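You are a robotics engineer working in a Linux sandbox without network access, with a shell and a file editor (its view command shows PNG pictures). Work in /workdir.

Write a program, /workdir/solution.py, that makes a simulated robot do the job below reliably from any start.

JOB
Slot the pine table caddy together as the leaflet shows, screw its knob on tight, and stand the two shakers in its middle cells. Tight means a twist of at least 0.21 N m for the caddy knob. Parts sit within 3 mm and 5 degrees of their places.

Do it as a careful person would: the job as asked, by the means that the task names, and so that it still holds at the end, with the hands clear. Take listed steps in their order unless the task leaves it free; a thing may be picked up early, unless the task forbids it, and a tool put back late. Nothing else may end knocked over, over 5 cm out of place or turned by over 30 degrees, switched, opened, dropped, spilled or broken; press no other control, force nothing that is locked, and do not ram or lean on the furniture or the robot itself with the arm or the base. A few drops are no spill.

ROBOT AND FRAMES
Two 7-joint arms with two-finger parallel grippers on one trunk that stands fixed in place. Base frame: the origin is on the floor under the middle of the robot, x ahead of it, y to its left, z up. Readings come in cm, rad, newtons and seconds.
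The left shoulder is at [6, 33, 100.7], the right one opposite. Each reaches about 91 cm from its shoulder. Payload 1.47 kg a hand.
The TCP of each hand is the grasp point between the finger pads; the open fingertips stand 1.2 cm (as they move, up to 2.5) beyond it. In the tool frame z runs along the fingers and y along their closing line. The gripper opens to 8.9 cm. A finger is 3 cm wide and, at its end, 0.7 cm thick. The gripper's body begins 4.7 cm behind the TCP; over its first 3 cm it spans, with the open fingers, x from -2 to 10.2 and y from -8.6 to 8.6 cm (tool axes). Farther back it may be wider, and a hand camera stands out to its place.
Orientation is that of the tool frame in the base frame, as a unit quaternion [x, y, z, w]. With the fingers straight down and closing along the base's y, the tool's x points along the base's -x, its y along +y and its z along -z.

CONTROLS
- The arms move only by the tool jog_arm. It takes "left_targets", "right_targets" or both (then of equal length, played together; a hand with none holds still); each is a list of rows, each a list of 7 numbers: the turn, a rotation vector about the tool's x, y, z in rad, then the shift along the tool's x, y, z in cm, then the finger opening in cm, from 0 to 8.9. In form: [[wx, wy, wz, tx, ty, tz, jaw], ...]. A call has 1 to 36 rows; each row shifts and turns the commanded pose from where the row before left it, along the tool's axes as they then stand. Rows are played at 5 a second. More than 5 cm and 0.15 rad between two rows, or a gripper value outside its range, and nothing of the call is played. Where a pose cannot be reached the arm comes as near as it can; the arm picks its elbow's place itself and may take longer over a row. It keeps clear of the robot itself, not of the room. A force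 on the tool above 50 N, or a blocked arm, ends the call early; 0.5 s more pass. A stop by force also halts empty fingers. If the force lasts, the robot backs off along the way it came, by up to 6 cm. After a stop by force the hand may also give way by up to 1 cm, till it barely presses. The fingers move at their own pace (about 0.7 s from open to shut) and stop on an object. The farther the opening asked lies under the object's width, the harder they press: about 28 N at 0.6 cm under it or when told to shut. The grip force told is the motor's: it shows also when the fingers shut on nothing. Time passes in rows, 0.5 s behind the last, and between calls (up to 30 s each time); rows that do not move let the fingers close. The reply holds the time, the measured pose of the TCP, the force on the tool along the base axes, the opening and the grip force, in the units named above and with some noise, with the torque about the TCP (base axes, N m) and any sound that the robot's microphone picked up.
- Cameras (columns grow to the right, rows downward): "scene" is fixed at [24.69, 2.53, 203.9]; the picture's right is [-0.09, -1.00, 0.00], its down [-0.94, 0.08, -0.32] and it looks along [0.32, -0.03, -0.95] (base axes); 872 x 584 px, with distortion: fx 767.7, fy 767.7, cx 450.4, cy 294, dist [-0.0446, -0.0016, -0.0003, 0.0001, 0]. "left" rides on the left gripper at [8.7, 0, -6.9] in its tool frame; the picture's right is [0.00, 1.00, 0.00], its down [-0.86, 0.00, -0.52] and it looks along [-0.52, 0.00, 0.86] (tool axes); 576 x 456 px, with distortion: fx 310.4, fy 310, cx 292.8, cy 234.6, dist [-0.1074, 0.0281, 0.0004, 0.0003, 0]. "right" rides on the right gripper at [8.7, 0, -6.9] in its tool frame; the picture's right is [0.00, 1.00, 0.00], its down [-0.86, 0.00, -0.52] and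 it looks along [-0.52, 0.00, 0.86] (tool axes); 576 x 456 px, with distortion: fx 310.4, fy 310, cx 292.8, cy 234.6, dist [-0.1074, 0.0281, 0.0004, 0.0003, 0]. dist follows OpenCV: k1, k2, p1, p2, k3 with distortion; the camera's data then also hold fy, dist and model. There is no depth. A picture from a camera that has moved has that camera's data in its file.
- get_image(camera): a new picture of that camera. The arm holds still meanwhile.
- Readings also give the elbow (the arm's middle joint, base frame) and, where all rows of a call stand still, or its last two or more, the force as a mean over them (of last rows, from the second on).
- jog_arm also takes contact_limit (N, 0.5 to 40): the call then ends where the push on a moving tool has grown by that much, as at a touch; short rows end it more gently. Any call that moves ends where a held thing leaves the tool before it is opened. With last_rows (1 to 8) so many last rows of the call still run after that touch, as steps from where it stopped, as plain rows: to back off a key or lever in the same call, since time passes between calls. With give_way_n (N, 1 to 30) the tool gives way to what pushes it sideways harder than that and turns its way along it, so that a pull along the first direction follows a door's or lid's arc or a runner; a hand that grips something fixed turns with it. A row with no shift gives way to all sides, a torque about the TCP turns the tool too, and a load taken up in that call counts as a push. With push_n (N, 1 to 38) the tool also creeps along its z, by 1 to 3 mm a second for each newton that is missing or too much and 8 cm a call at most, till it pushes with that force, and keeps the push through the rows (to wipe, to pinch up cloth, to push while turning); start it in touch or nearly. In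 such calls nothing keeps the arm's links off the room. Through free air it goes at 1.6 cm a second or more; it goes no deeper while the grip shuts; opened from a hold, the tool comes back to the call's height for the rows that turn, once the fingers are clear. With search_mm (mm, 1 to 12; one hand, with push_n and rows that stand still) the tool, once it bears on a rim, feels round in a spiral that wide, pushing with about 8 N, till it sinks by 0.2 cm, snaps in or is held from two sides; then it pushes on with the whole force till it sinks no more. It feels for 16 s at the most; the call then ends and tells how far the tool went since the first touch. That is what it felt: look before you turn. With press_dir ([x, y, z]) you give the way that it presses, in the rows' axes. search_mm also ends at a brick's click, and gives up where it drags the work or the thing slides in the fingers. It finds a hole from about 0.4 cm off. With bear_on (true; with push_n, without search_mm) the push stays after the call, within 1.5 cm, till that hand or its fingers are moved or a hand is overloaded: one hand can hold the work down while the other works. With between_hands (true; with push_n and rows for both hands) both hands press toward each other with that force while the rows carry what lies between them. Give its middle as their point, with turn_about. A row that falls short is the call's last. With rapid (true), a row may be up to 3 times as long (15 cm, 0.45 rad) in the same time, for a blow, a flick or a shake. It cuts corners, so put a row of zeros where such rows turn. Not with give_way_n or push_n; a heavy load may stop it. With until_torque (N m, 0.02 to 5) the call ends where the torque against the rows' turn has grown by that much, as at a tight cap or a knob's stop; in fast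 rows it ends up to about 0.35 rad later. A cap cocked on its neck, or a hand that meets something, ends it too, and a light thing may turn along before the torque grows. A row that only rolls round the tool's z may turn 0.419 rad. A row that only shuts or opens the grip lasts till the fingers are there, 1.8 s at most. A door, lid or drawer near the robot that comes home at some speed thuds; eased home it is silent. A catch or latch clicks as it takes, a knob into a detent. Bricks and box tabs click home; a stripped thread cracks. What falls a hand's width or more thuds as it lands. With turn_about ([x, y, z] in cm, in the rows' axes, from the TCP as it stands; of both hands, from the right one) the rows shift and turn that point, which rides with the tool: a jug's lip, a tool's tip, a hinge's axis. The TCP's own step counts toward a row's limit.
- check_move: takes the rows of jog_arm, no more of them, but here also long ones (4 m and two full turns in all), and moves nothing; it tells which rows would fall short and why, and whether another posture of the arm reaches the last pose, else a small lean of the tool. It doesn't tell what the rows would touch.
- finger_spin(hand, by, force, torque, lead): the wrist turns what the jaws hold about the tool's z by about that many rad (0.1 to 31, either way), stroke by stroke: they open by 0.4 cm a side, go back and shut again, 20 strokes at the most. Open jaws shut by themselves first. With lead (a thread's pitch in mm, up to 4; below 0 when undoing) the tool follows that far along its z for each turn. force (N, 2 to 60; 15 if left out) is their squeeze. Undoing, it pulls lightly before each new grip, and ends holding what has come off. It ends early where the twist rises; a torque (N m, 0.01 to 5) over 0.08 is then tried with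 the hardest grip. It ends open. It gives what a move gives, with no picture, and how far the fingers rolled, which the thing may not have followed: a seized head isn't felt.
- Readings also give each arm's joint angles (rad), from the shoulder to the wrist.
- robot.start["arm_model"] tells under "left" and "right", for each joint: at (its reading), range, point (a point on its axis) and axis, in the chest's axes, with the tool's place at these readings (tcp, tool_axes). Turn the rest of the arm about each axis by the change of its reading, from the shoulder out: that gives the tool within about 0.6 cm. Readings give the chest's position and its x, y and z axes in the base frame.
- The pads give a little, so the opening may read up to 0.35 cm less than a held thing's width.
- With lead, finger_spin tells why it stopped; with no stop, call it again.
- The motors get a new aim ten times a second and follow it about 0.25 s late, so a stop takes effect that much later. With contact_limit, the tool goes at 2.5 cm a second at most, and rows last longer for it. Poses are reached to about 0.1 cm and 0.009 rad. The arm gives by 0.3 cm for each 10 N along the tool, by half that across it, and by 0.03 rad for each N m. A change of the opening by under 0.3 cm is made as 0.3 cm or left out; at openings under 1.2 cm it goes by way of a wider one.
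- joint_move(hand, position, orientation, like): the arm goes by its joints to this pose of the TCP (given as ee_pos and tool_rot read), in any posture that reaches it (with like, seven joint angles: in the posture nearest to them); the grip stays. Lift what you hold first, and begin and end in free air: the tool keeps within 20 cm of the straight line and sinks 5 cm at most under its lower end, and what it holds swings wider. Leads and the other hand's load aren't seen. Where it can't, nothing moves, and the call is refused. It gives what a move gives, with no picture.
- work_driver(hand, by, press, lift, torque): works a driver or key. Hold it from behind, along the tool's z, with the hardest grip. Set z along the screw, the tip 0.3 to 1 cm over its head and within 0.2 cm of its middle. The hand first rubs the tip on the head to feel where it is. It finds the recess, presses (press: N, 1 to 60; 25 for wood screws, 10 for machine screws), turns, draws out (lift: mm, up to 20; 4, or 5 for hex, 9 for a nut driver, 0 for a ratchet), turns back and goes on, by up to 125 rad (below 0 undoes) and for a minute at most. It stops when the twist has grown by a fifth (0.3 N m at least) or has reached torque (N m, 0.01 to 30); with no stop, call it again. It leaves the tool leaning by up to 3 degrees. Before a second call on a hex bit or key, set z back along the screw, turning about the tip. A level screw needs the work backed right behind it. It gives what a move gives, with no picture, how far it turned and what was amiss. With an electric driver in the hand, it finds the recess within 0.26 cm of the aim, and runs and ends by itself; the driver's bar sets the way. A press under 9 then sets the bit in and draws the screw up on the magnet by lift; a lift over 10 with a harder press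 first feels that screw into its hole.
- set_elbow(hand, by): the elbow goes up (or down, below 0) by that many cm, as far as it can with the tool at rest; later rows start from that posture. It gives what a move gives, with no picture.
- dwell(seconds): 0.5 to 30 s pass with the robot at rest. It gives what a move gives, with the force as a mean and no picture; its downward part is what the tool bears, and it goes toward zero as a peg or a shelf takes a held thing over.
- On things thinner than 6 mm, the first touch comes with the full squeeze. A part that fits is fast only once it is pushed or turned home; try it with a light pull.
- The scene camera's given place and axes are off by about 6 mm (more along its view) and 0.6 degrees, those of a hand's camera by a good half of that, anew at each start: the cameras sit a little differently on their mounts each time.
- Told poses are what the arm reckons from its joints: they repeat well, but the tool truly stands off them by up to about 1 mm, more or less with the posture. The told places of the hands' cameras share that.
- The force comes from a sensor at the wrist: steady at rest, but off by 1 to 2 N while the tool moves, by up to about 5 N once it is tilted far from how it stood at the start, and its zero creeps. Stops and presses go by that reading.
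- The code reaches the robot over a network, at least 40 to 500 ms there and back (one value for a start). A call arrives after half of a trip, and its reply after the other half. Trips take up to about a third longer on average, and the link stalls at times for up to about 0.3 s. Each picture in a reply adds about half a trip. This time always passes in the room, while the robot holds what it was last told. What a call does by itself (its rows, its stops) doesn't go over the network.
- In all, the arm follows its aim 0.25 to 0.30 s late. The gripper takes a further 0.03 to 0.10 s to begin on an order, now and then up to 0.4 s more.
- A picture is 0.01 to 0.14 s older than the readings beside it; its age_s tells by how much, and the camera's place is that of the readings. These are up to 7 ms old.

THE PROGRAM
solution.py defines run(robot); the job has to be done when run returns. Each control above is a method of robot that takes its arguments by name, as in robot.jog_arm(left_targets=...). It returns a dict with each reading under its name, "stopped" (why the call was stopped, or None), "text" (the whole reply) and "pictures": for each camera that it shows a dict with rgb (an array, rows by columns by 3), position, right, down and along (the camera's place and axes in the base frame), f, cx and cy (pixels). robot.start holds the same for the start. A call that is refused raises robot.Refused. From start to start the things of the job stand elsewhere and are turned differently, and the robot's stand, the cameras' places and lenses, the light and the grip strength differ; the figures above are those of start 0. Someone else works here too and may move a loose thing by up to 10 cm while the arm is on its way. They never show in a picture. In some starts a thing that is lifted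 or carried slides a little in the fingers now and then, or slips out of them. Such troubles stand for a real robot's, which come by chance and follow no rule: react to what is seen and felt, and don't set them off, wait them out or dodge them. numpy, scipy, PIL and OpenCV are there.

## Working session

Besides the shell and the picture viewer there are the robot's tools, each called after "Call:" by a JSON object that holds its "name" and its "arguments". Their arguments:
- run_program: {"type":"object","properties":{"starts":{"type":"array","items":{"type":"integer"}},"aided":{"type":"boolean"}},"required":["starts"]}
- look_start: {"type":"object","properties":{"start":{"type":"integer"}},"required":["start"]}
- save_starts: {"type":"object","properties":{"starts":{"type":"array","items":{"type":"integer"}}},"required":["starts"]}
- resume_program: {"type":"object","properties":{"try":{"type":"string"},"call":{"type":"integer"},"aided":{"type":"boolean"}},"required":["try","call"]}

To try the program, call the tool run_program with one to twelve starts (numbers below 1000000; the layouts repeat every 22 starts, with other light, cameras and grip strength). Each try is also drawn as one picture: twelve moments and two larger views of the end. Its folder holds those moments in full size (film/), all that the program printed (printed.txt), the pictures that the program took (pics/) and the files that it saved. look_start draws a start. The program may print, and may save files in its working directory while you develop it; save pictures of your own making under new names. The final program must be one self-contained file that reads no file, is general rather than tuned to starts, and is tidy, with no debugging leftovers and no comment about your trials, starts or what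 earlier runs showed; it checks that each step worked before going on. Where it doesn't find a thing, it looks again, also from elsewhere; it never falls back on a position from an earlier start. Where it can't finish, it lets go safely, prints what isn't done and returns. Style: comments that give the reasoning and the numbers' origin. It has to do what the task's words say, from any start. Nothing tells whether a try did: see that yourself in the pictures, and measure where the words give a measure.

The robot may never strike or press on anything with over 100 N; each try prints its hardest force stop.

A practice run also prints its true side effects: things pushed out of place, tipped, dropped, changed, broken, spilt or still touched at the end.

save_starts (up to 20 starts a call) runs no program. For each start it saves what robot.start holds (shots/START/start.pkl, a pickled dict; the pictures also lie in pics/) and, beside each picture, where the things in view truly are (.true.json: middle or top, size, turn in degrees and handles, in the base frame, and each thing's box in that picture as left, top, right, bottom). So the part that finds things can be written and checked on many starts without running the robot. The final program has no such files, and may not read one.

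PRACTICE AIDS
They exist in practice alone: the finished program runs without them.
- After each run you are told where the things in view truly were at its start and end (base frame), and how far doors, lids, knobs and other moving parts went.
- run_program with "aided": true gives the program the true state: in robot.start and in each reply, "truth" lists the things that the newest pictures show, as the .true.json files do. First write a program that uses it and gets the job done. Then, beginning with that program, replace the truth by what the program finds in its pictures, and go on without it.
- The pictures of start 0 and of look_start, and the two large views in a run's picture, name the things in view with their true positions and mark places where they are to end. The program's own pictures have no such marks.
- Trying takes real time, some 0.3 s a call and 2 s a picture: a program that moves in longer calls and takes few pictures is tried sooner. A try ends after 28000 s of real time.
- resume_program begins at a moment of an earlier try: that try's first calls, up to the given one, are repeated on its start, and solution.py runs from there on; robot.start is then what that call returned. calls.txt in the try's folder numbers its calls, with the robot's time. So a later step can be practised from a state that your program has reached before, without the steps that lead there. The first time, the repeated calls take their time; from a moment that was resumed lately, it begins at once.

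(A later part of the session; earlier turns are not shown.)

```bash
cd /workdir; cat src/10_geometry.py src/20_parts.py
```

```text
import functools
import itertools

import cv2
import numpy as np
from scipy.spatial import cKDTree
from scipy.spatial.transform import Rotation

EX, EY, EZ = np.eye(3)
DEG = np.pi / 180
norm = np.linalg.norm


class Trouble(Exception):
    """A step did not work out; the text says what was seen or felt."""


# ---------------------------------------------------------------- poses

def vec(*v):
    return np.array(v, float)


def unit(v):
    return v / np.maximum(norm(v, axis=-1, keepdims=True), 1e-12)


def rot(w):
    """Rotation matrix of a rotation vector."""
    return cv2.Rodrigues(np.array(w, float))[0]


def rotvec(R):
    return Rotation.from_matrix(R).as_rotvec()


def spin(yaw):
    return rot(EZ * yaw)


def wrap(angle, period=2 * np.pi):
    return (angle + period / 2) % period - period / 2


def heading(v):
    return np.arctan2(v[1], v[0])


def angle_between(a, b):
    return np.arctan2(norm(np.cross(a, b)), np.dot(a, b))


def swing(a, b):
    """The smallest rotation that takes direction a to direction b."""
    return rot(unit(np.cross(a, b)) * angle_between(a, b))


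def tool_axes(yaw, tilt=0.0):
    """Fingers down, camera toward `yaw`, then the fingers swung by `tilt` toward `yaw`."""
    return spin(yaw) @ rot(-EY * tilt) @ np.diag([1.0, -1.0, -1.0])


class Frame:
    """A rigid pose, given in its parent's axes (the base frame if it has none)."""

    pivot = np.zeros(3)     # the point, in its own axes, about which it is turned

    def __init__(self, t=(0, 0, 0), R=np.eye(3), parent=None):
        self.t, self.R, self.parent = np.array(t, float), np.array(R, float), parent

    def __matmul__(self, other):
        return Frame(self.t + self.R @ other.t, self.R @ other.R)

    def inverse(self):
        return Frame(-self.R.T @ self.t, self.R.T)

    def world(self):
        return self.parent.world() @ self if self.parent else Frame(self.t, self.R)

    def chain(self):
        return [self] + (self.parent.chain() if self.parent else [])

    def put(self, pose, parent=None):
        """Take the given base-frame pose, and from now on ride with `parent`."""
        own = parent.world().inverse() @ pose if parent else pose
        self.t, self.R, self.parent = own.t.copy(), own.R.copy(), parent

    def nudge(self, d):
        """Shift by d[:3] and turn by d[3:], both in the frame's own axes."""
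        pivot = self.out(self.pivot + d[:3])
        self.R = self.R @ rot(d[3:])
        self.t = pivot - self.R @ self.pivot

    def moved(self, d):
        return Frame(self.t + d, self.R)

    def toward(self, other, s):
        """The pose a share s of the way to the other."""
        return Frame(self.t + s * (other.t - self.t), self.R @ rot(s * rotvec(self.R.T @ other.R)))

    def apart(self, other):
        """Distance and angle to another pose."""
        cosine = (np.trace(self.R.T @ other.R) - 1) / 2
        return norm(other.t - self.t), np.arccos(np.clip(cosine, -1, 1))

    def offset_from(self, other):
        """The nudge that takes the other pose to this one."""
        return np.r_[other.into(self.out(self.pivot)) - self.pivot, rotvec(other.R.T @ self.R)]

    def out(self, p):
        return np.asarray(p) @ self.R.T + self.t

    def into(self, p):
        return (np.asarray(p) - self.t) @ self.R

    def carry(self, balls):
        """Balls (x, y, z, radius) given in this frame, in the parent's axes."""
        return np.c_[self.out(balls[:, :3]), balls[:, 3]]


# ---------------------------------------------------------------- shapes

def rectangle(x0, x1, y0, y1):
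    return [(x0, y0), (x1, y0), (x1, y1), (x0, y1)]


def circle(radius, x=0.0, y=0.0, n=24):
    return [(x + radius * np.cos(a), y + radius * np.sin(a))
            for a in np.arange(n) * 2 * np.pi / n]


def along_line(a, b, spacing, trim=0.0):
    """Evenly spread points from a to b, kept `trim` from the ends, and their direction."""
    length = norm(b - a)
    n = max(1, int(round((length - 2 * trim) / spacing)))
    s = (np.arange(n) + 0.5) / n * max(length - 2 * trim, 0) + min(trim, length / 2)
    d = (b - a) / length
    return a + s[:, None] * d, np.tile(d, (n, 1))


class Prism:
    """An outline drawn out from `lo` to `hi` along one axis.

    `pieces` are convex outlines that together fill it; they give the solid. `holes` are
    outlines cut into the `hi` face.
    """

    def __init__(self, outline, axis, lo, hi, pieces=None, holes=()):
        self.axis, self.others = axis, [i for i in range(3) if i != axis]
        lines = []
        for loop, levels in [(outline, (lo, hi))] + [(h, (hi,)) for h in holes]:
            for a, b in zip(loop, loop[1:] + loop[:1]):
                lines += [(self._point(a, w), self._point(b, w)) for w in levels]
                if len(levels) == 2:
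                    lines.append((self._point(a, lo), self._point(a, hi)))
        # Short edges get closer samples: notches alone fix a board along its length.
        samples = [along_line(a, b, 0.2 if norm(b - a) < 3.5 else 0.5, 0.12)
                   for a, b in lines]
        self.points, self.tangents = (np.vstack(s) for s in zip(*samples))
        self.solids = [self._planes(np.array(p, float), lo, hi) for p in pieces or [outline]]
        corners = np.array([self._point(p, w) for p in outline for w in (lo, hi)])
        self.low, self.high = corners.min(0), corners.max(0)
        _, kept = np.unique(np.rint(self.points / 0.8), axis=0, return_index=True)
        self.balls = np.c_[self.points[kept], np.zeros(len(kept))]

    def _point(self, p, w):
        return np.insert(np.array(p, float), self.axis, w)

    def _planes(self, loop, lo, hi):
        side = np.roll(loop, -1, 0) - loop
        normal = unit(side[:, ::-1] * [1, -1])
        normal *= np.sign(((loop - loop.mean(0)) * normal).sum(1))[:, None]
        up = np.eye(3)[self.axis]
        return (np.vstack([np.insert(normal, self.axis, 0, axis=1), up, -up]),
                np.r_[(normal * loop).sum(1), hi, -lo])

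    def edges(self, eye):
        return self.points, self.tangents

    def hides(self, eye, points):
        """Whether the solid lies between the eye and each point."""
        hidden = np.zeros(len(points), bool)
        for normals, offsets in self.solids:
            # The solid is shrunk by 0.15 mm so that it doesn't hide its own edges.
            room = offsets - 0.015 - normals @ eye
            rate = (points - eye) @ normals.T
            s = room / np.where(np.abs(rate) < 1e-9, 1e-9, rate)
            enter = np.where(rate <= -1e-9, s, 0).max(1)
            leave = np.where(rate > -1e-9, s, 1).min(1)
            hidden |= enter < leave
        return hidden

    def distance(self, points):
        """Distance to the bounding box, below zero inside."""
        d = np.maximum(self.low - points, points - self.high)
        return norm(np.maximum(d, 0), axis=-1) + np.minimum(d.max(-1), 0)


def block(x0, x1, y0, y1, z0, z1):
    return Prism(rectangle(x0, x1, y0, y1), 2, z0, z1)


class Turned:
    """A body of revolution about z: (height, radius) pairs, and rings that show as edges."""

    def __init__(self, profile, rings=()):
        self.h, self.r = np.array(profile, float).T
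        self.rings = rings
        self.low = vec(-self.r.max(), -self.r.max(), self.h[0])
        self.high = vec(self.r.max(), self.r.max(), self.h[-1])
        h = np.linspace(self.h[0] + 0.6 * self.r[0], self.h[-1] - 0.6 * self.r[-1], 8)
        self.balls = np.c_[0 * h, 0 * h, h, self.radius(h)]

    def radius(self, h):
        return np.interp(h, self.h, self.r)

    def band(self, h0, h1):
        """Points all round between two heights, with their outward directions."""
        h = np.repeat(np.linspace(h0, h1, 5), 16)
        out = np.tile(np.c_[circle(1, n=16), np.zeros(16)], (5, 1))
        slope = (self.radius(h + 0.04) - self.radius(h - 0.04)) / 0.08
        return (out * self.radius(h)[:, None] + EZ * h[:, None], unit(out - EZ * slope[:, None]))

    def edges(self, eye):
        points, tangents = [np.zeros((0, 3))], [np.zeros((0, 3))]
        for h, r in self.rings:
            ring = np.array(circle(1, n=max(10, int(r * 28))))
            points.append(np.c_[r * ring, np.full(len(ring), h)])
            tangents.append(np.c_[-ring[:, 1], ring[:, 0], np.zeros(len(ring))])
        # The outline is where the line of sight grazes the surface.
        h = np.arange(self.h[0] + 0.1, self.h[-1], 0.2)
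        r, slope = self.radius(h), (self.radius(h + 0.04) - self.radius(h - 0.04)) / 0.08
        c = (r + slope * (eye[2] - h)) / max(np.hypot(*eye[:2]), 1e-6)
        h, r, slope, c = (v[np.abs(c) < 0.95] for v in (h, r, slope, c))
        for side in (1, -1):
            a = heading(eye) + side * np.arccos(c)
            p = np.c_[r * np.cos(a), r * np.sin(a), h]
            points.append(p)
            tangents.append(unit(np.cross(np.c_[np.cos(a), np.sin(a), -slope], p - eye)))
        return np.vstack(points), np.vstack(tangents)

    def hides(self, eye, points):
        # Test each ray where it is nearest to the axis, and in slices along the axis.
        d = points - eye
        levels = np.linspace(self.h[0] + 0.05, self.h[-1] - 0.05, 24)
        nearest = -(d[:, :2] @ eye[:2]) / np.maximum((d[:, :2] ** 2).sum(1), 1e-9)
        s = np.c_[nearest, (levels - eye[2]) / np.where(np.abs(d[:, 2:]) < 1e-6, 1e-6, d[:, 2:])]
        p = eye + np.clip(s, 0, 1)[..., None] * d[:, None]
        return (self.distance(p) < -0.04).any(1)

    def distance(self, points):
        h = points[..., 2]
        side = np.hypot(points[..., 0], points[..., 1]) - self.radius(h)
        end = np.maximum(self.h[0] - h, h - self.h[-1])
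        return (np.hypot(np.maximum(side, 0), np.maximum(end, 0))
                + np.minimum(np.maximum(side, end), 0))


class Body(Frame):
    """A thing in the room: its shapes and where it is believed to be."""

    def __init__(self, name, shapes, t=(0, 0, 0), R=np.eye(3), parent=None, patches=()):
        super().__init__(t, R, parent)
        self.name, self.shapes = name, shapes
        self.patches = patches      # (colour, points, normals) on its surface
        self.low = np.min([s.low for s in shapes], 0)
        self.high = np.max([s.high for s in shapes], 0)
        self.pivot = (shapes[0].low + shapes[0].high) / 2
        self.balls = np.vstack([s.balls for s in shapes])   # its rough form, for keeping clear
        self.home = None            # where it belongs in the thing that it rides with

    def middle(self):
        return self.world().out(self.pivot)

    def hides(self, eye, points):
        pose = self.world()
        eye, points = pose.into(eye), pose.into(points)
        # Only rays that pass through the bounding box need the exact test.
        d = points - eye
        d = np.where(np.abs(d) < 1e-9, 1e-9, d)
        a, b = (self.low - eye) / d, (self.high - eye) / d
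        near = np.maximum(np.minimum(a, b).max(1), 0) < np.minimum(np.maximum(a, b).min(1), 1)
        hidden = np.zeros(len(points), bool)
        if near.any():
            hidden[near] = np.any([s.hides(eye, points[near]) for s in self.shapes], 0)
        return hidden

    def distance(self, points):
        points = self.world().into(points)
        return np.min([s.distance(points) for s in self.shapes], 0)


# ---------------------------------------------------------------- the kit, measured (cm)

FLOOR_THICK, POST_TOP = 1.4, 10.1
RAIL_AT = 6.8                       # side rails' distance from the floor's long axis
CROSS_AT = (-10.2, -3.4, 3.4, 10.2)  # cross boards' places along that axis
NOTCH, CHAMFER, TAB = 0.95, 0.25, 1.0
MAT_THICK = 1.2
SHAKER_HEIGHT, KNOB_HEIGHT = 9.6, 7.2


def comb(length, notches, width, edge, root, corner):
    """The convex teeth of one notched edge of a board, from height `root` to `edge`."""
    way = np.sign(edge - root)
    ends = [-length / 2] + [x + s * width / 2 for x in notches for s in (-1, 1)] + [length / 2]
    teeth = []
    for a, b in zip(ends[::2], ends[1::2]):
        ca, cb = (corner if abs(x) == length / 2 else CHAMFER for x in (a, b))
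        tooth = [(a, root), (a, edge - way * ca), (a + ca, edge),
                 (b - cb, edge), (b, edge - way * cb), (b, root)]
        teeth.append(list(dict.fromkeys(tooth)))
    return teeth


def board_shape(length, thick, lower, upper):
    """A board on edge (x along it, z up) from the teeth of its lower and upper edges."""
    bottom, top = sum(lower, []), sum(upper, [])
    z0, z1 = bottom[0][1], top[0][1]
    if bottom[0][0] > -length / 2:
        bottom = [(-length / 2, z0)] + bottom + [(length / 2, z0)]
    else:
        bottom = bottom[1:-1]
    deep = [[(x, z + 0.1 * way * (z == root)) for x, z in tooth]
            for teeth, way, root in ((lower, 1, z0), (upper, -1, z1)) for tooth in teeth]
    web = [rectangle(-length / 2, length / 2, z0, z1)]
    return Prism(bottom + top[-2:0:-1], 1, -thick / 2, thick / 2, web + deep)


def tab(x):
    return [(x + dx, z) for dx, z in [(-1.45, TAB), (-1.45, CHAMFER), (CHAMFER - 1.45, 0),
                                      (1.45 - CHAMFER, 0), (1.45, CHAMFER), (1.45, TAB)]]


# Each part's origin is the middle of its underside.
SIDE_RAIL = [board_shape(24, 0.8, [tab(-6.8), tab(6.8)],
                         comb(24, CROSS_AT, NOTCH, 5.6, 3.3, 0.45))]
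CROSS_BOARD = [board_shape(17, 0.8, comb(17, (-RAIL_AT, RAIL_AT), NOTCH, 0, 2.3, 0),
                           comb(17, (0,), 1.55, 6.0, 3.0, 0.45))]
MIDDLE_RAIL = [board_shape(24, 1.4, comb(24, CROSS_AT, NOTCH, 0, 3.0, 0),
                           comb(24, (), 0, 7.2, 5.0, 0.45)),
               Turned([(7.1, 0.0), (7.2, 0.0)], [(7.2, 0.4)])]
FLOOR = [Prism(rectangle(-12, 12, -8.5, 8.5), 2, 0, FLOOR_THICK,
               holes=[rectangle(x - 1.525, x + 1.525, y - NOTCH / 2, y + NOTCH / 2)
                      for x in (-6.8, 6.8) for y in (-RAIL_AT, RAIL_AT)]),
         Turned([(FLOOR_THICK, 0.3), (POST_TOP, 0.3)])]
MAT = [block(-16.5, 16.5, -36, 36, -MAT_THICK, 0)]    # origin in its top
SHAKER = [Turned([(0, 1.83), (0.3, 1.98), (4.9, 1.95), (8.0, 1.7), (9.05, 1.74), (9.6, 1.2)],
                 [(0, 1.83), (7.95, 1.72), (9.05, 1.74), (9.6, 1.2)])]
KNOB = [Turned([(0, 1.17), (1.8, 1.17), (1.81, 0.87), (3.5, 0.78), (4.5, 1.33), (5.8, 1.57),
                (6.7, 1.38), (7.2, 0.82)], [(0, 1.17), (1.8, 1.17), (7.2, 0.82)])]
RACK_BASE = 0.5


def flat_patch(colour, xs, ys, zs, normal):
    points = np.array(list(itertools.product(xs, ys, zs)), float)
    return colour, points, np.tile(normal, (len(points), 1))


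def new_floor():
    slots = [x + d for x in (-6.8, 6.8) for d in (-0.8, 0, 0.8)]
    return Body("caddy floor", FLOOR, patches=[
        flat_patch("wood", (-11, -4, 4, 11), (-7.8, -3, 3, 7.8), [FLOOR_THICK], EZ),
        flat_patch("dark", slots, (-RAIL_AT, RAIL_AT), [FLOOR_THICK], EZ)])


def new_board(name, shapes):
    length, half, height = shapes[0].high
    xs = [s * x for x in (1.6, 2.4, 4.6, 5.6, 8.0, 9.0) for s in (-1, 1) if x < length - 0.4]
    faces = [flat_patch("wood", xs, [0], [height], EZ)]
    faces += [flat_patch("wood", xs, [s * half], (2, height - 1), s * EY) for s in (-1, 1)]
    return Body(name, shapes, patches=[("wood", *(np.vstack([f[k] for f in faces]) for k in (1, 2)))])


def new_rack(name, length, width, boards):
    """A rack with its boards, given as (name, shapes, place across the rack)."""
    shapes = [block(-length / 2, length / 2, -width / 2, width / 2, 0, RACK_BASE)]
    for _, board, y in boards:
        for s in (-1, 1):
            rib = y + s * (board[0].high[1] + 0.3)
            shapes.append(block(-length / 2, length / 2, rib - 0.2, rib + 0.2, RACK_BASE, 2.1))
    between = [(a[2] + b[2]) / 2 for a, b in zip(boards, boards[1:])]
    rack = Body(name, shapes, patches=[flat_patch("grey", (-4, -2, 0, 2, 4), between, [RACK_BASE], EZ)])
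    parts = [new_board(part, board) for part, board, _ in boards]
    for part, (_, _, y) in zip(parts, boards):
        part.rack, part.slot = rack, Frame((0, y, RACK_BASE))
        part.put(part.slot, rack)
        part.home = part.slot
    return rack, parts


def new_shaker(name, colour):
    lid = flat_patch("grey", (-0.9, 0, 0.9), (-0.2, 0.2), [SHAKER_HEIGHT], EZ)
    cap = (np.vstack(pair) for pair in zip(lid[1:], SHAKER[0].band(8.6, 9.5)))
    return Body(name, SHAKER, patches=[(colour, *SHAKER[0].band(1.5, 7)), ("grey", *cap)])


def new_knob():
    return Body("knob", KNOB, patches=[("brass", *KNOB[0].band(0.3, 1.5)),
                                       ("red", *KNOB[0].band(3.8, 6.9))])


OPEN = 8.9


def fingertip(gap):
    """How far the tips stand beyond the TCP: they swing on 5.5 cm links, from 1.2 to 2.5 cm."""
    return np.sqrt(5.5 ** 2 - (gap / 2 - 0.85) ** 2) - 3.0


@functools.lru_cache(None)
def hand_shapes(gap):
    """What a hand hides in pictures (tool frame), a little too large."""
    tip = fingertip(gap)
    shapes = [block(-3.9, 3.9, -4.5, 4.5, -21, -6.0)]
    for s in (1, -1):
        finger = rectangle(0, 0.9, tip - 4.3, tip + 0.1)
        link = [(0, tip - 2.6), (1.6, tip - 2.6), (5.6 - gap / 2.6, -7), (-gap / 4, -7)]
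        shapes += [Prism([(s * (gap / 2 + y), z) for y, z in outline], 0, -half, half)
                   for outline, half in ((finger, 1.6), (link, 1.5))]
    return shapes


@functools.lru_cache(None)
def hand_balls(gap):
    """A hand as balls (x, y, z, radius) in its tool frame: palm, housing, camera and fingers."""
    tip = fingertip(gap)
    balls = [(0, y, -6.7, 2.0) for y in (-2, 0, 2)] + [(0, y, -9, 2.0) for y in (-3.3, 3.3)]
    balls += [(0, 0, z, 4.3) for z in (-12, -15.5, -19, -22.5)]
    balls += [(9.4, 0, -8.1, 2.4), (6.5, 0, -11, 1.8)]
    for s in (1, -1):
        for back in np.arange(5) * 0.7:
            r = 0.38 + 0.06 * back
            balls += [(x, s * (gap / 2 + r), tip - 0.35 - back, r)
                      for x in np.linspace(r - 1.55, 1.55 - r, 4)]
        for y, back, r in ((1.1, 4.3, 1.1), (1.9, 5.4, 1.4), (2.7, 6.6, 1.5)):
            balls += [(x, s * (gap / 2 + y), tip - back, r) for x in (-0.5, 0.5)]
    return np.array(balls)
```

```bash
cd /workdir; cat src/30_vision.py
```

```text
# ---------------------------------------------------------------- pictures

def sample(image, uv):
    """The image's values at sub-pixel places."""
    flat = uv.reshape(-1, 2).astype(np.float32)
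    grid = np.pad(flat, ((0, -len(flat) % 256 + 256), (0, 0))).reshape(-1, 256, 2)
    values = cv2.remap(image, grid, None, cv2.INTER_LINEAR, borderMode=cv2.BORDER_REPLICATE)
    return values.reshape(-1, *image.shape[2:])[:len(flat)].reshape(uv.shape[:-1] + image.shape[2:])


def ramp(x, x0, x1):
    return np.clip((x - x0) / (x1 - x0), 0, 1)


def chroma(rgb):
    """Log ratios red/green and blue/green, which shadows hardly change."""
    log = np.log(cv2.GaussianBlur(rgb.astype(np.float32), (0, 0), 0.8) + 8)
    return log[..., 0] - log[..., 1], log[..., 2] - log[..., 1]


def white_balance(rgb):
    """Channel gains that bring the green cutting board to its usual colour."""
    u, v = chroma(rgb)
    green = (u < -0.08) & (v < -0.03) & (rgb[..., 1] > 50)
    if green.mean() < 0.02:
        return np.ones(3, np.float32)
    return (vec(125, 155, 132) / np.median(rgb[green], 0)).astype(np.float32)


def classify(rgb):
    """Soft colour classes. Typical (u, v): cutting board (-.21, -.16), pine (.16...6, -.4...-.7),
    brass (.3, -1.35), the knob's wood (.6, -.47), steel, salt and racks (0, 0)."""
    u, v = chroma(rgb)
    bright = cv2.GaussianBlur(rgb.max(2).astype(np.float32), (0, 0), 0.8)
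    grey = ramp(u, -0.17, -0.11) * ramp(u - 0.5 * v, 0.32, 0.2)
    return {"green": ramp(u, -0.07, -0.13) * ramp(v, 0.03, -0.03),
            "wood": ramp(u - 0.5 * v, 0.1, 0.25),
            "brass": ramp(-v - 1.2 * u, 0.3, 0.65),
            "red": ramp(u + 0.5 * v, 0.1, 0.26) * ramp(bright, 200, 150),
            "grey": grey,
            "white": grey * ramp(bright, 70, 120),
            "dark": ramp(bright, 110, 70)}


class View:
    """A picture with its camera: told pose, then the mount's error, then the arm's."""

    def __init__(self, picture, mount=None, blockers=()):
        self.rgb = np.asarray(picture["rgb"]).astype(np.float32)
        self.size = vec(self.rgb.shape[1], self.rgb.shape[0])
        self.focal = vec(picture["f"], picture.get("fy", picture["f"]))
        self.centre = vec(picture["cx"], picture["cy"])
        self.dist = np.array(picture.get("dist", np.zeros(5)), float)
        u, _, v = np.linalg.svd(np.array([picture[k] for k in ("right", "down", "along")]).T)
        self.told = Frame(picture["position"], u @ v)
        self.mount, self.slack = mount or Frame(), Frame()
        self.blockers = list(blockers)
        self.gain, self._colours = white_balance(self.rgb), None
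        smooth = cv2.GaussianBlur(self.rgb, (0, 0), 0.7)
        self.gx = cv2.Sobel(smooth, cv2.CV_32F, 1, 0, scale=1 / 8)
        self.gy = cv2.Sobel(smooth, cv2.CV_32F, 0, 1, scale=1 / 8)
        self.light = cv2.GaussianBlur(self.rgb.max(2), (0, 0), 4) + 30

    def colours(self):
        """How well each pixel fits each colour, from 0 to 1."""
        if self._colours is None:
            self._colours = classify(self.rgb * self.gain)
        return self._colours

    def camera(self):
        return self.told @ self.mount @ self.slack

    def project(self, points):
        p = self.camera().into(points)
        z = np.maximum(p[..., 2], 1e-3)
        x, y = np.clip(p[..., 0] / z, -2, 2), np.clip(p[..., 1] / z, -2, 2)
        k1, k2, p1, p2, k3 = self.dist
        r = x * x + y * y
        g = 1 + r * (k1 + r * (k2 + r * k3))
        return np.stack([x * g + 2 * p1 * x * y + p2 * (r + 2 * x * x),
                         y * g + p1 * (r + 2 * y * y) + 2 * p2 * x * y], -1) * self.focal + self.centre

    def shows(self, points, bodies=(), border=4):
        """Whether each point is in the picture and hidden by no body and no hand."""
        uv = self.project(points)
        seen = ((uv > border) & (uv < self.size - 1 - border)).all(-1)
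        seen &= self.camera().into(points)[:, 2] > 2
        for body in [*self.blockers, *bodies]:
            if seen.any():
                seen[seen] = ~body.hides(self.camera().t, points[seen])
        return seen


# ---------------------------------------------------------------- fitting edges

class Edges:
    """The visible edge points of some bodies in one view, and the picture across them."""

    def __init__(self, view, bodies, others, span):
        self.view, self.bodies = view, bodies
        eye = view.camera().t
        own, owner, points, tangents = [], [], [], []
        for i, body in enumerate(bodies):
            pose = body.world()
            for shape in body.shapes:
                p, t = shape.edges(pose.into(eye))
                own.append(p)
                owner.append(np.full(len(p), i))
                points.append(pose.out(p))
                tangents.append(t @ pose.R.T)
        own, owner, points, tangents = map(np.concatenate, (own, owner, points, tangents))
        uv = view.project(points)
        way = (view.project(points + 0.01 * tangents) - uv) / 0.01
        scale = view.focal[0] / norm(points - eye, axis=1)
        keep = norm(way, axis=1) > 0.3 * scale     # not seen end on
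        keep[keep] = view.shows(points[keep], list(dict.fromkeys([*bodies, *others])))
        keep[keep] = self._alone(uv[keep], unit(way[keep]), scale[keep])
        self.own, self.owner, self.uv = own[keep], owner[keep], uv[keep]
        way = unit(way[keep])
        self.normal = way[:, ::-1] * [1, -1]
        self.steps = np.arange(-span, span + 0.1, 0.5)
        self._scan(way)

    @staticmethod
    def _alone(uv, way, scale):
        """Parallel edges 0.6 to 2.5 px apart blur into one and would bias the fit."""
        alone = np.ones(len(uv), bool)
        if len(uv):
            i, j = cKDTree(uv).query_pairs(0.25 * min(scale.max(), 30) + 2.5, output_type="ndarray").T
            d = uv[j] - uv[i]
            across = np.abs(d[:, 0] * way[i, 1] - d[:, 1] * way[i, 0])
            clash = ((np.abs((way[i] * way[j]).sum(1)) > 0.97) & (across > 0.6) & (across < 2.5)
                     & (np.abs((d * way[i]).sum(1)) < 0.26 * scale[i]))
            alone[i[clash]] = alone[j[clash]] = False
        return alone

    def _scan(self, way):
        view, n = self.view, self.normal
        line = self.uv[:, None] + self.steps[:, None] * n[:, None]
        gx, gy = (sum(sample(g, line + s * way[:, None]) for s in (-1, 1)) / 2
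                  for g in (view.gx, view.gy))
        across = norm(gx * n[:, None, :1] + gy * n[:, None, 1:], axis=2)
        along = norm(gx * way[:, None, :1] + gy * way[:, None, 1:], axis=2)
        contrast = np.maximum(across - along, 0) / sample(view.light, line)
        # Saturating, so a faint edge of wood on wood counts nearly as much as a bright one.
        self.strength = contrast ** 2 / (contrast ** 2 + 0.03 ** 2)
        a, b, c = across[:, :-2], across[:, 1:-1], across[:, 2:]
        self.peak_strength = np.where((b > a) & (b >= c), self.strength[:, 1:-1], 0)
        self.peak_at = self.steps[1:-1] + 0.25 * np.clip((a - c) / np.minimum(a - 2 * b + c, -1e-6), -1, 1)

    def points(self):
        points = np.zeros_like(self.own)
        for i, body in enumerate(self.bodies):
            points[self.owner == i] = body.world().out(self.own[self.owner == i])
        return points

    def shift(self, points):
        """How far each edge point has moved across its edge since the scan (px)."""
        return ((self.view.project(points) - self.uv) * self.normal).sum(1)

    def slopes(self, frames):
        """The shifts, and their derivatives by a nudge of each frame (6 columns a frame)."""
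        view, points = self.view, self.points()
        shift = self.shift(points)
        g = np.stack([(self.shift(points + 0.01 * e) - shift) / 0.01 for e in np.eye(3)], 1)
        J = np.zeros((len(points), 6 * len(frames)))
        for k, frame in enumerate(frames):
            if frame is view.slack or frame is view.mount:
                pose, moves = view.camera(), -np.ones(len(points))
            else:
                riders = [i for i, b in enumerate(self.bodies) if frame in b.chain()]
                pose, moves = frame.world(), np.isin(self.owner, riders)
            if moves.any():
                turn = np.cross(points - pose.out(frame.pivot), g)
                J[:, 6 * k:6 * k + 6] = moves[:, None] * np.c_[g @ pose.R, turn @ pose.R]
        return shift, J

    def match(self, shift, blur):
        """Each point's soft match among the peaks near it: its miss (px) and its weight."""
        miss = self.peak_at - shift[:, None]
        w = self.peak_strength * np.exp(-0.5 * (miss / blur) ** 2)
        total = w.sum(1)
        return (w * miss).sum(1) / (total + 1e-9), total / (total + 0.25)

    def agreement(self):
        """Each point's edge strength where the model puts it, from 0 to 1."""
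        miss = self.peak_at - self.shift(self.points())[:, None]
        return (self.peak_strength * np.exp(-0.5 * (miss / 1.0) ** 2)).max(1, initial=0)


def sweep(views, bodies, others, frame, ranges, span=16):
    """Try a grid of nudges of one frame and keep the best; ranges: {axis: (half width, step)}."""
    axes = list(ranges)
    grids = [np.arange(-round(w / s), round(w / s) + 1) * s for w, s in ranges.values()]
    tries = np.array(list(itertools.product(*grids)))
    score = np.zeros(len(tries))
    for view in views:
        edges = Edges(view, bodies, others, span)
        shift, J = edges.slopes([frame])
        used = np.flatnonzero(np.abs(J).sum(1) > 0)
        if not len(used):
            continue
        used = used[::1 + len(used) // 500]
        ridge = cv2.GaussianBlur(edges.peak_strength[used].astype(np.float32), (13, 1), 2.0)
        ridge = np.pad(ridge, ((0, 0), (1, 1)))
        at = (shift[used] + tries @ J[used][:, axes].T - edges.steps[0]) * 2
        at = np.clip(np.rint(at), 0, ridge.shape[1] - 1).astype(int)
        score += ridge[np.arange(len(used)), at].sum(1)
    d = np.zeros(6)
    d[axes] = tries[np.argmax(score - 1e-6 * np.abs(tries).sum(1))]
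    frame.nudge(d)


def fit(views, bodies, others, free, blurs=(2.5, 1.5, 0.8), expected=None):
    """Adjust frames till the bodies' edges lie on the pictures' edges.

    free: {frame: six standard deviations (cm, rad) of its place and turn; 0 holds it}. A frame
    is drawn toward `expected[frame]`, else toward where it stood; a camera's error toward none.
    Returns {body: (mean agreement, number of points seen)}.
    """
    frames = list(free)
    sigma = np.concatenate([free[f] for f in frames] or [[]])
    active = sigma > 0
    cameras = [f for v in views for f in (v.mount, v.slack)]
    homes = [Frame() if f in cameras else Frame(f.t, f.R) for f in frames]
    homes = [(expected or {}).get(f, h) for f, h in zip(frames, homes)]
    for blur in blurs:
        scans = [Edges(v, bodies, others, 2.5 * blur + 2) for v in views]
        for _ in range(4 if frames else 0):
            off = np.concatenate([f.offset_from(h) for f, h in zip(frames, homes)])
            A, b = np.diag(sigma[active] ** -2.0), -off[active] / sigma[active] ** 2
            for edges in scans:
                shift, J = edges.slopes(frames)
                miss, w = edges.match(shift, blur)
                # Neighbouring points share their errors, so each counts as good to about 1 px.
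                J = J[:, active]
                A, b = A + J.T @ (w[:, None] * J), b + J.T @ (w * miss)
            step = np.zeros(len(sigma))
            step[active] = np.linalg.solve(A, b)
            for frame, d in zip(frames, step.reshape(-1, 6)):
                frame.nudge(d)
    owner = np.concatenate([e.owner for e in scans])
    agree = np.concatenate([e.agreement() for e in scans])
    return {body: (agree[owner == i].sum() / max(1, (owner == i).sum()), int((owner == i).sum()))
            for i, body in enumerate(bodies)}


def colour_match(views, body, others):
    """How well the body's worst coloured patch shows where the body is believed to be."""
    pose, scores = body.world(), []
    for colour, points, normals in body.patches:
        points, values = pose.out(points), []
        for view in views:
            p = points[(unit(view.camera().t - points) * (normals @ pose.R.T)).sum(1) > 0.35]
            p = p[view.shows(p, [b for b in others if b is not body])]
            values += list(sample(view.colours()[colour], view.project(p)))
        if len(values) >= 4:
            scores.append(np.mean(values))
    return min(scores, default=0.0)


# ---------------------------------------------------------------- searching the table

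class Plan:
    """A view redrawn from straight above, for any height, over the room the arms can reach."""

    CELL, BINS = 0.2, 12
    X, Y = np.arange(30, 105, CELL), np.arange(-80, 80, CELL)

    def __init__(self, view):
        self.view, self.levels, self.maps = view, {}, {}

    def level(self, z):
        if z not in self.levels:
            grid = np.stack(np.broadcast_arrays(self.X[:, None], self.Y[None], z), -1)
            coarse = grid[::5, ::5]
            seen = self.view.shows(coarse.reshape(-1, 3), border=0).reshape(coarse.shape[:2])
            seen = cv2.erode(seen.astype(np.float32), np.ones((2, 2)))
            seen = cv2.resize(seen, grid.shape[1::-1], interpolation=cv2.INTER_NEAREST)
            self.levels[z] = self.view.project(grid).astype(np.float32), seen
        return self.levels[z]

    def warp(self, image, z):
        return cv2.remap(image, self.level(z)[0], None, cv2.INTER_LINEAR)

    def map(self, z, what):
        """A colour class, or (by number) the edges that run in one of BINS directions."""
        if (z, what) not in self.maps:
            seen = self.level(z)[1]
            if isinstance(what, str):
                self.maps[z, what] = self.warp(self.view.colours()[what], z) * seen
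            else:
                image = cv2.GaussianBlur(self.warp(self.view.rgb, z), (0, 0), 0.6)
                light = self.warp(self.view.light, z) + 1
                gy, gx = (cv2.Sobel(image, cv2.CV_32F, *d, scale=1 / 8) for d in ((1, 0), (0, 1)))
                xx, xy, yy = ((a * b).sum(2) / light ** 2 for a, b in ((gx, gx), (gx, gy), (gy, gy)))
                for k in range(self.BINS):
                    c, s = np.cos(k * np.pi / self.BINS), np.sin(k * np.pi / self.BINS)
                    along = np.maximum(c * c * xx + 2 * c * s * xy + s * s * yy, 0)
                    clean = np.maximum(xx + yy - 6 * along, 0)
                    self.maps[z, k] = cv2.blur(clean / (xx + yy + 0.05 ** 2), (3, 3)) * seen
        return self.maps[z, what]

    def search(self, bodies, yaws, count):
        """The best places for these bodies, which stand about the origin, as (score, Frame)."""
        eye, marks = vec(0, 0, 5000), []
        points, tangents = [], []
        for body in bodies:
            pose = body.world()
            for shape in body.shapes:
                p, t = shape.edges(pose.into(eye))
                p, t = pose.out(p), t @ pose.R.T
                # Of upright faces only the upper edge shows from every side.
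                keep = (np.abs(t[:, 2]) < 0.8) & ~np.any([b.hides(eye, p) for b in bodies], 0)
                if isinstance(shape, Prism):
                    keep &= p[:, 2] > p[:, 2].max() - 0.3
                points.append(p[keep])
                tangents.append(t[keep])
            for colour, p, normals in body.patches:
                p = pose.out(p)[(normals @ pose.R.T)[:, 2] > 0.5]
                p = p[:: 1 + len(p) // 14]
                marks += [(q, colour, 1 / len(p)) for q in p]
        marks = [(q, colour, 0.5 * w / sum(m[2] for m in marks)) for q, colour, w in marks]
        points, tangents = np.vstack(points), np.vstack(tangents)
        used = np.random.default_rng(0).permutation(len(points))[:110]
        marks += [(points[i], heading(tangents[i]), 1 / len(used)) for i in used]
        margin = 76     # cells; no template reaches farther than 15 cm from its middle
        rows, cols = len(self.X) - margin, len(self.Y) - margin
        best = best_yaw = np.zeros(((rows - margin + 1) // 2, (cols - margin + 1) // 2), np.float32)
        for yaw in yaws:
            total, R = np.zeros_like(best), spin(yaw)
            for q, what, w in marks:
                i, j = np.rint((R @ q)[:2] / self.CELL).astype(int)
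                if not isinstance(what, str):
                    what = int(round((what + yaw) * self.BINS / np.pi)) % self.BINS
                total += w * self.map(round(q[2] / 0.8) * 0.8, what)[
                    margin + i:rows + i:2, margin + j:cols + j:2]
            best, best_yaw = np.maximum(best, total), np.where(total > best, yaw, best_yaw)
        found = []
        for _ in range(count):
            i, j = np.unravel_index(np.argmax(best), best.shape)
            found.append((best[i, j], Frame((self.X[margin + 2 * i], self.Y[margin + 2 * j], 0),
                                            spin(best_yaw[i, j]))))
            best[max(i - 5, 0):i + 6, max(j - 5, 0):j + 6] = 0
        return found
```

```bash
cd /workdir; cat src/40_scene.py src/50_arm.py
```

```text
# ---------------------------------------------------------------- what is where

UPRIGHT = vec(0.5, 0.5, 0.15, 0, 0, 3 * DEG)      # how far a fit may move a thing that stands
LOOSE = vec(0.5, 0.5, 0.5, 6 * DEG, 6 * DEG, 6 * DEG)
ARM_ERROR = vec(0.05, 0.05, 0.05, 0.001, 0.001, 0.001)
MOUNT_ERROR = vec(0.4, 0.4, 0.5, 0.007, 0.007, 0.007)


def is_turned(body):
    return isinstance(body.shapes[0], Turned)


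def lean(body):
    return angle_between(body.world().R[:, 2], EZ)


class Scene:
    """The program's belief about the table, kept up to date from pictures."""

    def __init__(self):
        self.mat = Body("cutting board", MAT)
        self.floor = new_floor()
        self.long_rack, long_boards = new_rack("long rack", 19, 15.6, [
            ("side rail", SIDE_RAIL, -6), ("side rail", SIDE_RAIL, 0), ("middle rail", MIDDLE_RAIL, 6)])
        self.short_rack, self.cross_boards = new_rack("short rack", 11, 19.2, [
            ("cross board", CROSS_BOARD, y) for y in (7.8, 2.6, -2.6, -7.8)])
        self.side_rails, self.middle_rail = long_boards[:2], long_boards[2]
        self.boards = long_boards + self.cross_boards
        self.knob = new_knob()
        self.shakers = [new_shaker("salt shaker", "white"), new_shaker("pepper shaker", "dark")]
        self.known = []     # the bodies that have been found

    def top(self):
        """Height of the cutting board's top."""
        return self.mat.t[2]

    def family(self, body):
        """A body and all that rides with it."""
        return [b for b in dict.fromkeys([body, *self.boards, self.knob, *self.shakers])
                if body in b.chain()]

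    def besides(self, bodies):
        return [b for b in self.known if b not in bodies]

    def find_mat(self, views):
        """The green rectangle; the height at which it has its true size is its height."""
        green = []
        for view in views:
            plan = Plan(view)
            green.append(plan.map(75.0, "green") > 0.5)
        mask = cv2.morphologyEx(np.any(green, 0).astype(np.uint8), cv2.MORPH_OPEN, np.ones((3, 3)))
        # Things that stand on the board cut its green into pieces, so join these first.
        _, labels, stats, _ = cv2.connectedComponentsWithStats(cv2.dilate(mask, np.ones((15, 15))))
        if len(stats) < 2:
            return False
        i, j = np.nonzero(mask * (labels == 1 + np.argmax(stats[1:, cv2.CC_STAT_AREA])))
        corners = cv2.boxPoints(cv2.minAreaRect(np.c_[Plan.X[i], Plan.Y[j]].astype(np.float32)))
        short, long = sorted([corners[1] - corners[0], corners[2] - corners[1]], key=norm)
        scale = norm(short) / 33
        if not (0.8 < scale < 1.25 and abs(norm(long) - 72) < 12):
            return False
        eye = np.mean([v.camera().t for v in views], 0)
        self.mat.put(Frame(eye + (np.r_[corners.mean(0), 75.0] - eye) / scale,
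                           spin(wrap(heading(short), np.pi))))
        self.known = [self.mat]
        sweep(views, [self.mat], [], self.mat, {1: (2, 0.2), 2: (2.4, 0.2)})
        return fit(views, [self.mat], [], {self.mat: UPRIGHT * 3})[self.mat][0] > 0.3

    def rests(self, body):
        """The ways a body may rest on the table, each as (pose about the origin, yaws to try)."""
        top = self.top()
        if not is_turned(body):
            period = np.pi if body is not self.long_rack else 2 * np.pi
            return [(Frame(EZ * top), np.arange(0, period, 4 * DEG))]
        upright = [(Frame(EZ * z), [0.0]) for z in (top, top - MAT_THICK)]
        side = rot(EY * np.pi / 2)
        lying = Frame(EZ * (top - MAT_THICK / 2 + body.high[0]) - side @ body.pivot, side)
        return upright + [(lying, np.arange(0, 2 * np.pi, 10 * DEG))]

    def settle(self, body, views, wide=1.0):
        """Fit one body and what rides with it to the views; returns how well it shows (0 to 1)."""
        group = self.family(body)
        others = self.besides(group)
        if lean(body) < 30 * DEG:
            turn = {} if is_turned(body) else {5: (3 * DEG, 0.75 * DEG)}
            lift = {2: (0.6 * wide, 0.2)} if is_turned(body) else {}
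            sweep(views, group, others, body, {0: (wide, 0.125), 1: (wide, 0.125), **lift, **turn}, 24)
            free = UPRIGHT * [1, 1, 3 if is_turned(body) else 1, 1, 1, 1]
        else:
            shifts = {k: (wide, 0.125) for k in range(3)}
            sweep(views, group, others, body, shifts, 24)
            sweep(views, group, others, body, {0: (0.4, 0.2), 1: (0.4, 0.2), 3: (15 * DEG, 3 * DEG),
                                               4: (15 * DEG, 3 * DEG)})
            free = LOOSE
        scores = fit(views, group, others, {body: free}, (2, 1.2, 0.8))
        return self.judge(group, scores, views)

    def judge(self, group, scores, views):
        """One figure for edges and colours together; things that are really there get over 0.4."""
        seen = sum(scores[b][1] for b in group)
        edges = sum(scores[b][0] * scores[b][1] for b in group) / (seen + 10)
        shown = [b for b in group if scores[b][1] > 0.15 * seen and b.patches] or group
        colour = np.mean([colour_match(views, b, self.known) for b in shown])
        return edges * ramp(colour, 0.15, 0.6)

    def overlaps(self, body):
        """Whether the body would be inside another thing."""
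        points = body.world().out(np.vstack([p for _, p, _ in body.patches] + [body.pivot]))
        return any(b.distance(points).min() < -0.5 for b in self.besides(self.family(body)))

    def find(self, body, views, checks=()):
        """Search the views for a body. The best few places are fitted, also to the `checks`."""
        before, group = (body.world(), body.parent), self.family(body)
        plans, results = [Plan(v) for v in views], []
        for rest, yaws in self.rests(body):
            body.put(rest)
            places = sorted((hit for plan in plans for hit in plan.search(group, yaws, 3)),
                            key=lambda hit: -hit[0])
            for score, place in places[:4]:
                body.put(place @ rest)
                if score > 0.7 * places[0][0] and not self.overlaps(body):
                    results.append((self.settle(body, [*views, *checks], 0.6), body.world()))
        score, pose = max(results, key=lambda r: r[0], default=(0, None))
        if score < 0.3:
            body.put(*before)
            return 0.0
        body.put(pose)
        self.known += [b for b in group if b not in self.known]
        return score


# ---------------------------------------------------------------- the arms

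HAND_LENGTH, WRIST_OFFSET = 24.7, 7.6   # TCP to wrist along and across the tool (arm model)
STRETCH = 63.4                          # shoulder to wrist; the elbow is straight at 64.9
CAMERA = vec(8.7, 0, -6.9)              # in the tool frame
CAMERA_TILT = 31 * DEG                  # the tool's tilt at which the camera looks straight down
ROW_TURN = 0.14                         # a row may turn 0.15 rad


class Dropped(Trouble):
    """A held thing has left the fingers."""


class Arm:
    def __init__(self, robot, side):
        self.robot, self.side, self.sign = robot, side, 1 if side == "left" else -1
        start = robot.start
        model = start["arm_model"][side]
        chest = Frame(start["chest position"], np.array(start["chest axes"]).T)
        self.q0, self.limits = np.array(model["at"]), np.array(model["range"]).T
        self.joints, self.axes = chest.out(model["point"]), unit(model["axis"] @ chest.R.T)
        self.tool0 = chest @ Frame(model["tcp"], np.array(model["tool_axes"]).T)
        self.shoulder = self.joints[0]
        self.tool, self.mount = Frame(), Frame()    # measured pose; the camera's mounting error
        self.pinch = Frame(parent=self.tool)        # a held thing rides with this and may slide
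        self.held, self.other, self.jaw = None, None, OPEN
        self.read(start)

    def read(self, reply):
        turn = Rotation.from_quat(reply[self.side + "_tool_rot"]).as_matrix()
        self.tool.put(Frame(reply[self.side + "_ee_pos"], turn))
        self.q = np.array(reply[self.side + "_joint angles"])
        self.gap = reply[self.side + "_finger_gap"]

    # -- what the arm can reach

    def forward(self, q):
        """The tool's pose and its derivatives by the joint angles."""
        link, axes, points = Frame(), [], []
        for joint, axis, angle in zip(self.joints, self.axes, q - self.q0):
            axes.append(link.R @ axis)
            points.append(link.out(joint))
            R = rot(axis * angle)
            link = link @ Frame(joint - R @ joint, R)
        pose = link @ self.tool0
        return pose, np.vstack([np.cross(axes, pose.t - points).T, np.transpose(axes)])

    def posture(self, pose):
        """Joint angles for a pose with the elbow up, or None if there are none."""
        q = vec(self.azimuth(pose.t) * self.axes[0, 2], 0.4, 0, 1.7, 0, 1.0, 0)
        low, high = self.limits + [[0.1], [-0.1]]
        for _ in range(70):
            now, J = self.forward(q)
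            miss = np.r_[pose.t - now.t, 30 * rotvec(pose.R @ now.R.T)]     # 1 rad counts as 30 cm
            if norm(miss) < 0.05:
                q[6] = wrap(q[6])
                return q if low[6] < q[6] < high[6] else None
            J[3:] *= 30
            J = J * [1, 1, 0.5, 1, 0.7, 1, 2]      # roll the tool rather than swing the elbow
            step = J.T @ np.linalg.solve(J @ J.T + 2 * np.eye(6), miss) * [1, 1, 0.5, 1, 0.7, 1, 2]
            q += step * min(1, 0.4 / np.abs(step).max())
            q[:6] = np.clip(q[:6], low[:6], high[:6])
        return None

    def azimuth(self, point):
        return heading(point - self.shoulder)

    def spare(self, pose):
        """How much farther (cm) the arm could stretch at this pose."""
        z = pose.R[:, 2]
        d = pose.t - HAND_LENGTH * z - self.shoulder
        return STRETCH - np.hypot(d @ z, norm(d - z * (d @ z)) - WRIST_OFFSET)

    def twist(self, pose):
        """About how far the last joint is from the middle of its range."""
        across = pose.R[:, 1]
        return abs(wrap(heading(vec(-across[1], across[0])) - self.azimuth(pose.t)))

    def leaned(self, pose):
        """The pose, leaned toward the shoulder as far as it takes to bring it within reach."""
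        axis = spin(self.azimuth(pose.t)) @ -EY
        for _ in range(15):
            if self.spare(pose) >= 0:
                break
            pose = Frame(pose.t, rot(axis * 2.5 * DEG) @ pose.R)
        return pose

    def balls(self, pose=None, gap=None):
        """Hand, wrist and forearm as balls in the base frame."""
        pose = pose or self.tool
        z = pose.R[:, 2]
        out = spin(self.azimuth(pose.t)) @ vec(1, 0, 1)
        wrist = pose.t - HAND_LENGTH * z - WRIST_OFFSET * unit(out - z * (out @ z))
        bend = np.sqrt(max(33 ** 2 - (norm(wrist - self.shoulder) / 2) ** 2, 0))
        elbow = (wrist + self.shoulder) / 2 + EZ * bend
        forearm = [np.r_[wrist + s * (elbow - wrist), 5.5] for s in (0, 0.25, 0.5, 0.75)]
        return np.vstack([pose.carry(hand_balls(round(self.gap if gap is None else gap, 1))), forearm])

    def load(self, pose):
        """The held thing as balls, with the tool at this pose."""
        if not self.held:
            return np.zeros((0, 4))
        return (pose @ self.in_hand()).carry(self.held.balls)

    def in_hand(self):
        return self.pinch @ self.held

    # -- moving

    def call(self, control, **arguments):
        try:
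            reply = getattr(self.robot, control)(**arguments)
        except self.robot.Refused as refusal:
            raise Trouble(f"{control} was refused: {refusal}") from None
        self.read(reply)
        self.other.read(reply)
        stopped = reply["stopped"] or ""
        if "left the tool" in stopped and control == "jog_arm":
            self.call("dwell", seconds=0.6)     # the fingers need that long to close on nothing
        for arm in (self, self.other):
            if arm.held and arm.gap < 0.25:
                lost = arm.let_go()
                lost.lost = True
                raise Dropped(f"the {lost.name} left the {arm.side} hand")
        return stopped

    def play(self, rows, **options):
        """Play rows of (turn, shift); returns why they were stopped, if they were."""
        rows = [[*map(float, row), float(self.jaw)] for row in rows]
        for first in range(0, len(rows), 36):
            stopped = self.call("jog_arm", **{self.side + "_targets": rows[first:first + 36]}, **options)
            if stopped:
                return stopped
        return ""

    @staticmethod
    def rows(leg, pace):
        """Rows along a list of poses, starting and ending gently."""
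        effort = np.cumsum([0] + [max(np.divide(a.apart(b), (pace, ROW_TURN))) + 1e-9
                                  for a, b in zip(leg, leg[1:])])
        steps = [0.5] + [1] * int(np.ceil(effort[-1] - 1.25)) + [0.5, 0.25] if effort[-1] > 0.6 else [1]
        marks = np.interp(np.cumsum(steps) / sum(steps) * effort[-1], effort, np.arange(len(leg)))
        index = np.minimum(marks.astype(int), len(leg) - 2)
        poses = [leg[0]] + [leg[i].toward(leg[i + 1], m - i) for i, m in zip(index, marks)]
        moves = [a.inverse() @ b for a, b in zip(poses, poses[1:])]
        return [np.r_[rotvec(move.R), move.t] for move in moves]

    def move(self, *legs, pace=None, **options):
        """Go through poses, or lists of poses that are passed without slowing down."""
        rows, at = [], self.tool.world()
        for leg in legs:
            leg = [at, *(leg if isinstance(leg, list) else [leg])]
            rows += self.rows(leg, pace or (3.0 if self.held else 4.5))
            at = leg[-1]
        # A row at rest lets the arm, which follows 0.3 s late, arrive before it is read.
        return self.play(rows + [np.zeros(6)], **options)

    def go(self, *legs, **options):
        """A move through free air that has to arrive."""
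        goal = legs[-1][-1] if isinstance(legs[-1], list) else legs[-1]
        stopped = self.move(*legs, **options)
        if not self.at(goal) and self.at(goal, 1.5, 6 * DEG) and "force" not in stopped:
            stopped = self.move(goal, **options)
        if not self.at(goal):
            raise Trouble(f"the {self.side} hand didn't arrive: {stopped or 'it fell short'}")

    def at(self, pose, distance=0.35, angle=1.3 * DEG):
        return np.all(np.less(self.tool.apart(pose), (distance, angle)))

    def feel(self, goal, force, pace=0.3, enough=0.0):
        """Go straight on till something resists; returns how much of the way is left.

        The force reading wavers while the tool moves, so a stop with more than `enough` of
        the way left counts only if a second try gets no farther.
        """
        way, left = unit(goal.t - self.tool.t), np.inf
        for _ in range(5):
            stopped = self.move(goal, pace=pace, contact_limit=force)
            before, left = left, (goal.t - self.tool.t) @ way
            if not stopped or left <= enough or before - left < 0.1:
                break
        return left

    def swing_to(self, pose):
        """Go by the joints into the elbow-up posture; only for high poses in free air."""
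        q = self.posture(pose)
        like = {} if q is None else {"like": q.tolist()}
        self.call("joint_move", hand=self.side, position=pose.t.tolist(),
                  orientation=Rotation.from_matrix(pose.R).as_quat().tolist(), **like)

    def wound_up(self):
        """Whether shoulder, upper arm or forearm have rolled far toward their limits."""
        return np.abs(self.q[[0, 2, 4]]).max() > 1.9

    def set_jaw(self, opening):
        self.jaw = opening
        self.play([np.zeros(6)])

    def hold(self, body, point):
        """Note that the body is in the fingers, which touch it round this point."""
        pose = body.world()
        self.pinch.put(Frame(point, self.tool.R), self.tool)
        body.put(pose, self.pinch)
        self.pinch.t[1] = 0     # the fingers have centred it
        self.held, body.home = body, None

    def let_go(self):
        body, self.held = self.held, None
        body.put(body.world())
        return body

    def look(self):
        picture = self.robot.get_image(camera=self.side)["pictures"][self.side]
        hands = [Body("hand", hand_shapes(round(a.gap, 1)), a.tool.t, a.tool.R) for a in (self, self.other)]
        return View(picture, self.mount, hands)


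def camera_pose(target, yaw, slope, distance, raised=0.0):
    """The tool pose that puts the camera `distance` from a target, seeing it `slope` from the
    vertical toward `yaw`, and `raised` above the picture's middle, clear of the fingers."""
    R = tool_axes(yaw, CAMERA_TILT + slope - raised)
    return Frame(target - distance * tool_axes(yaw, slope)[:, 2] - R @ CAMERA, R)
```

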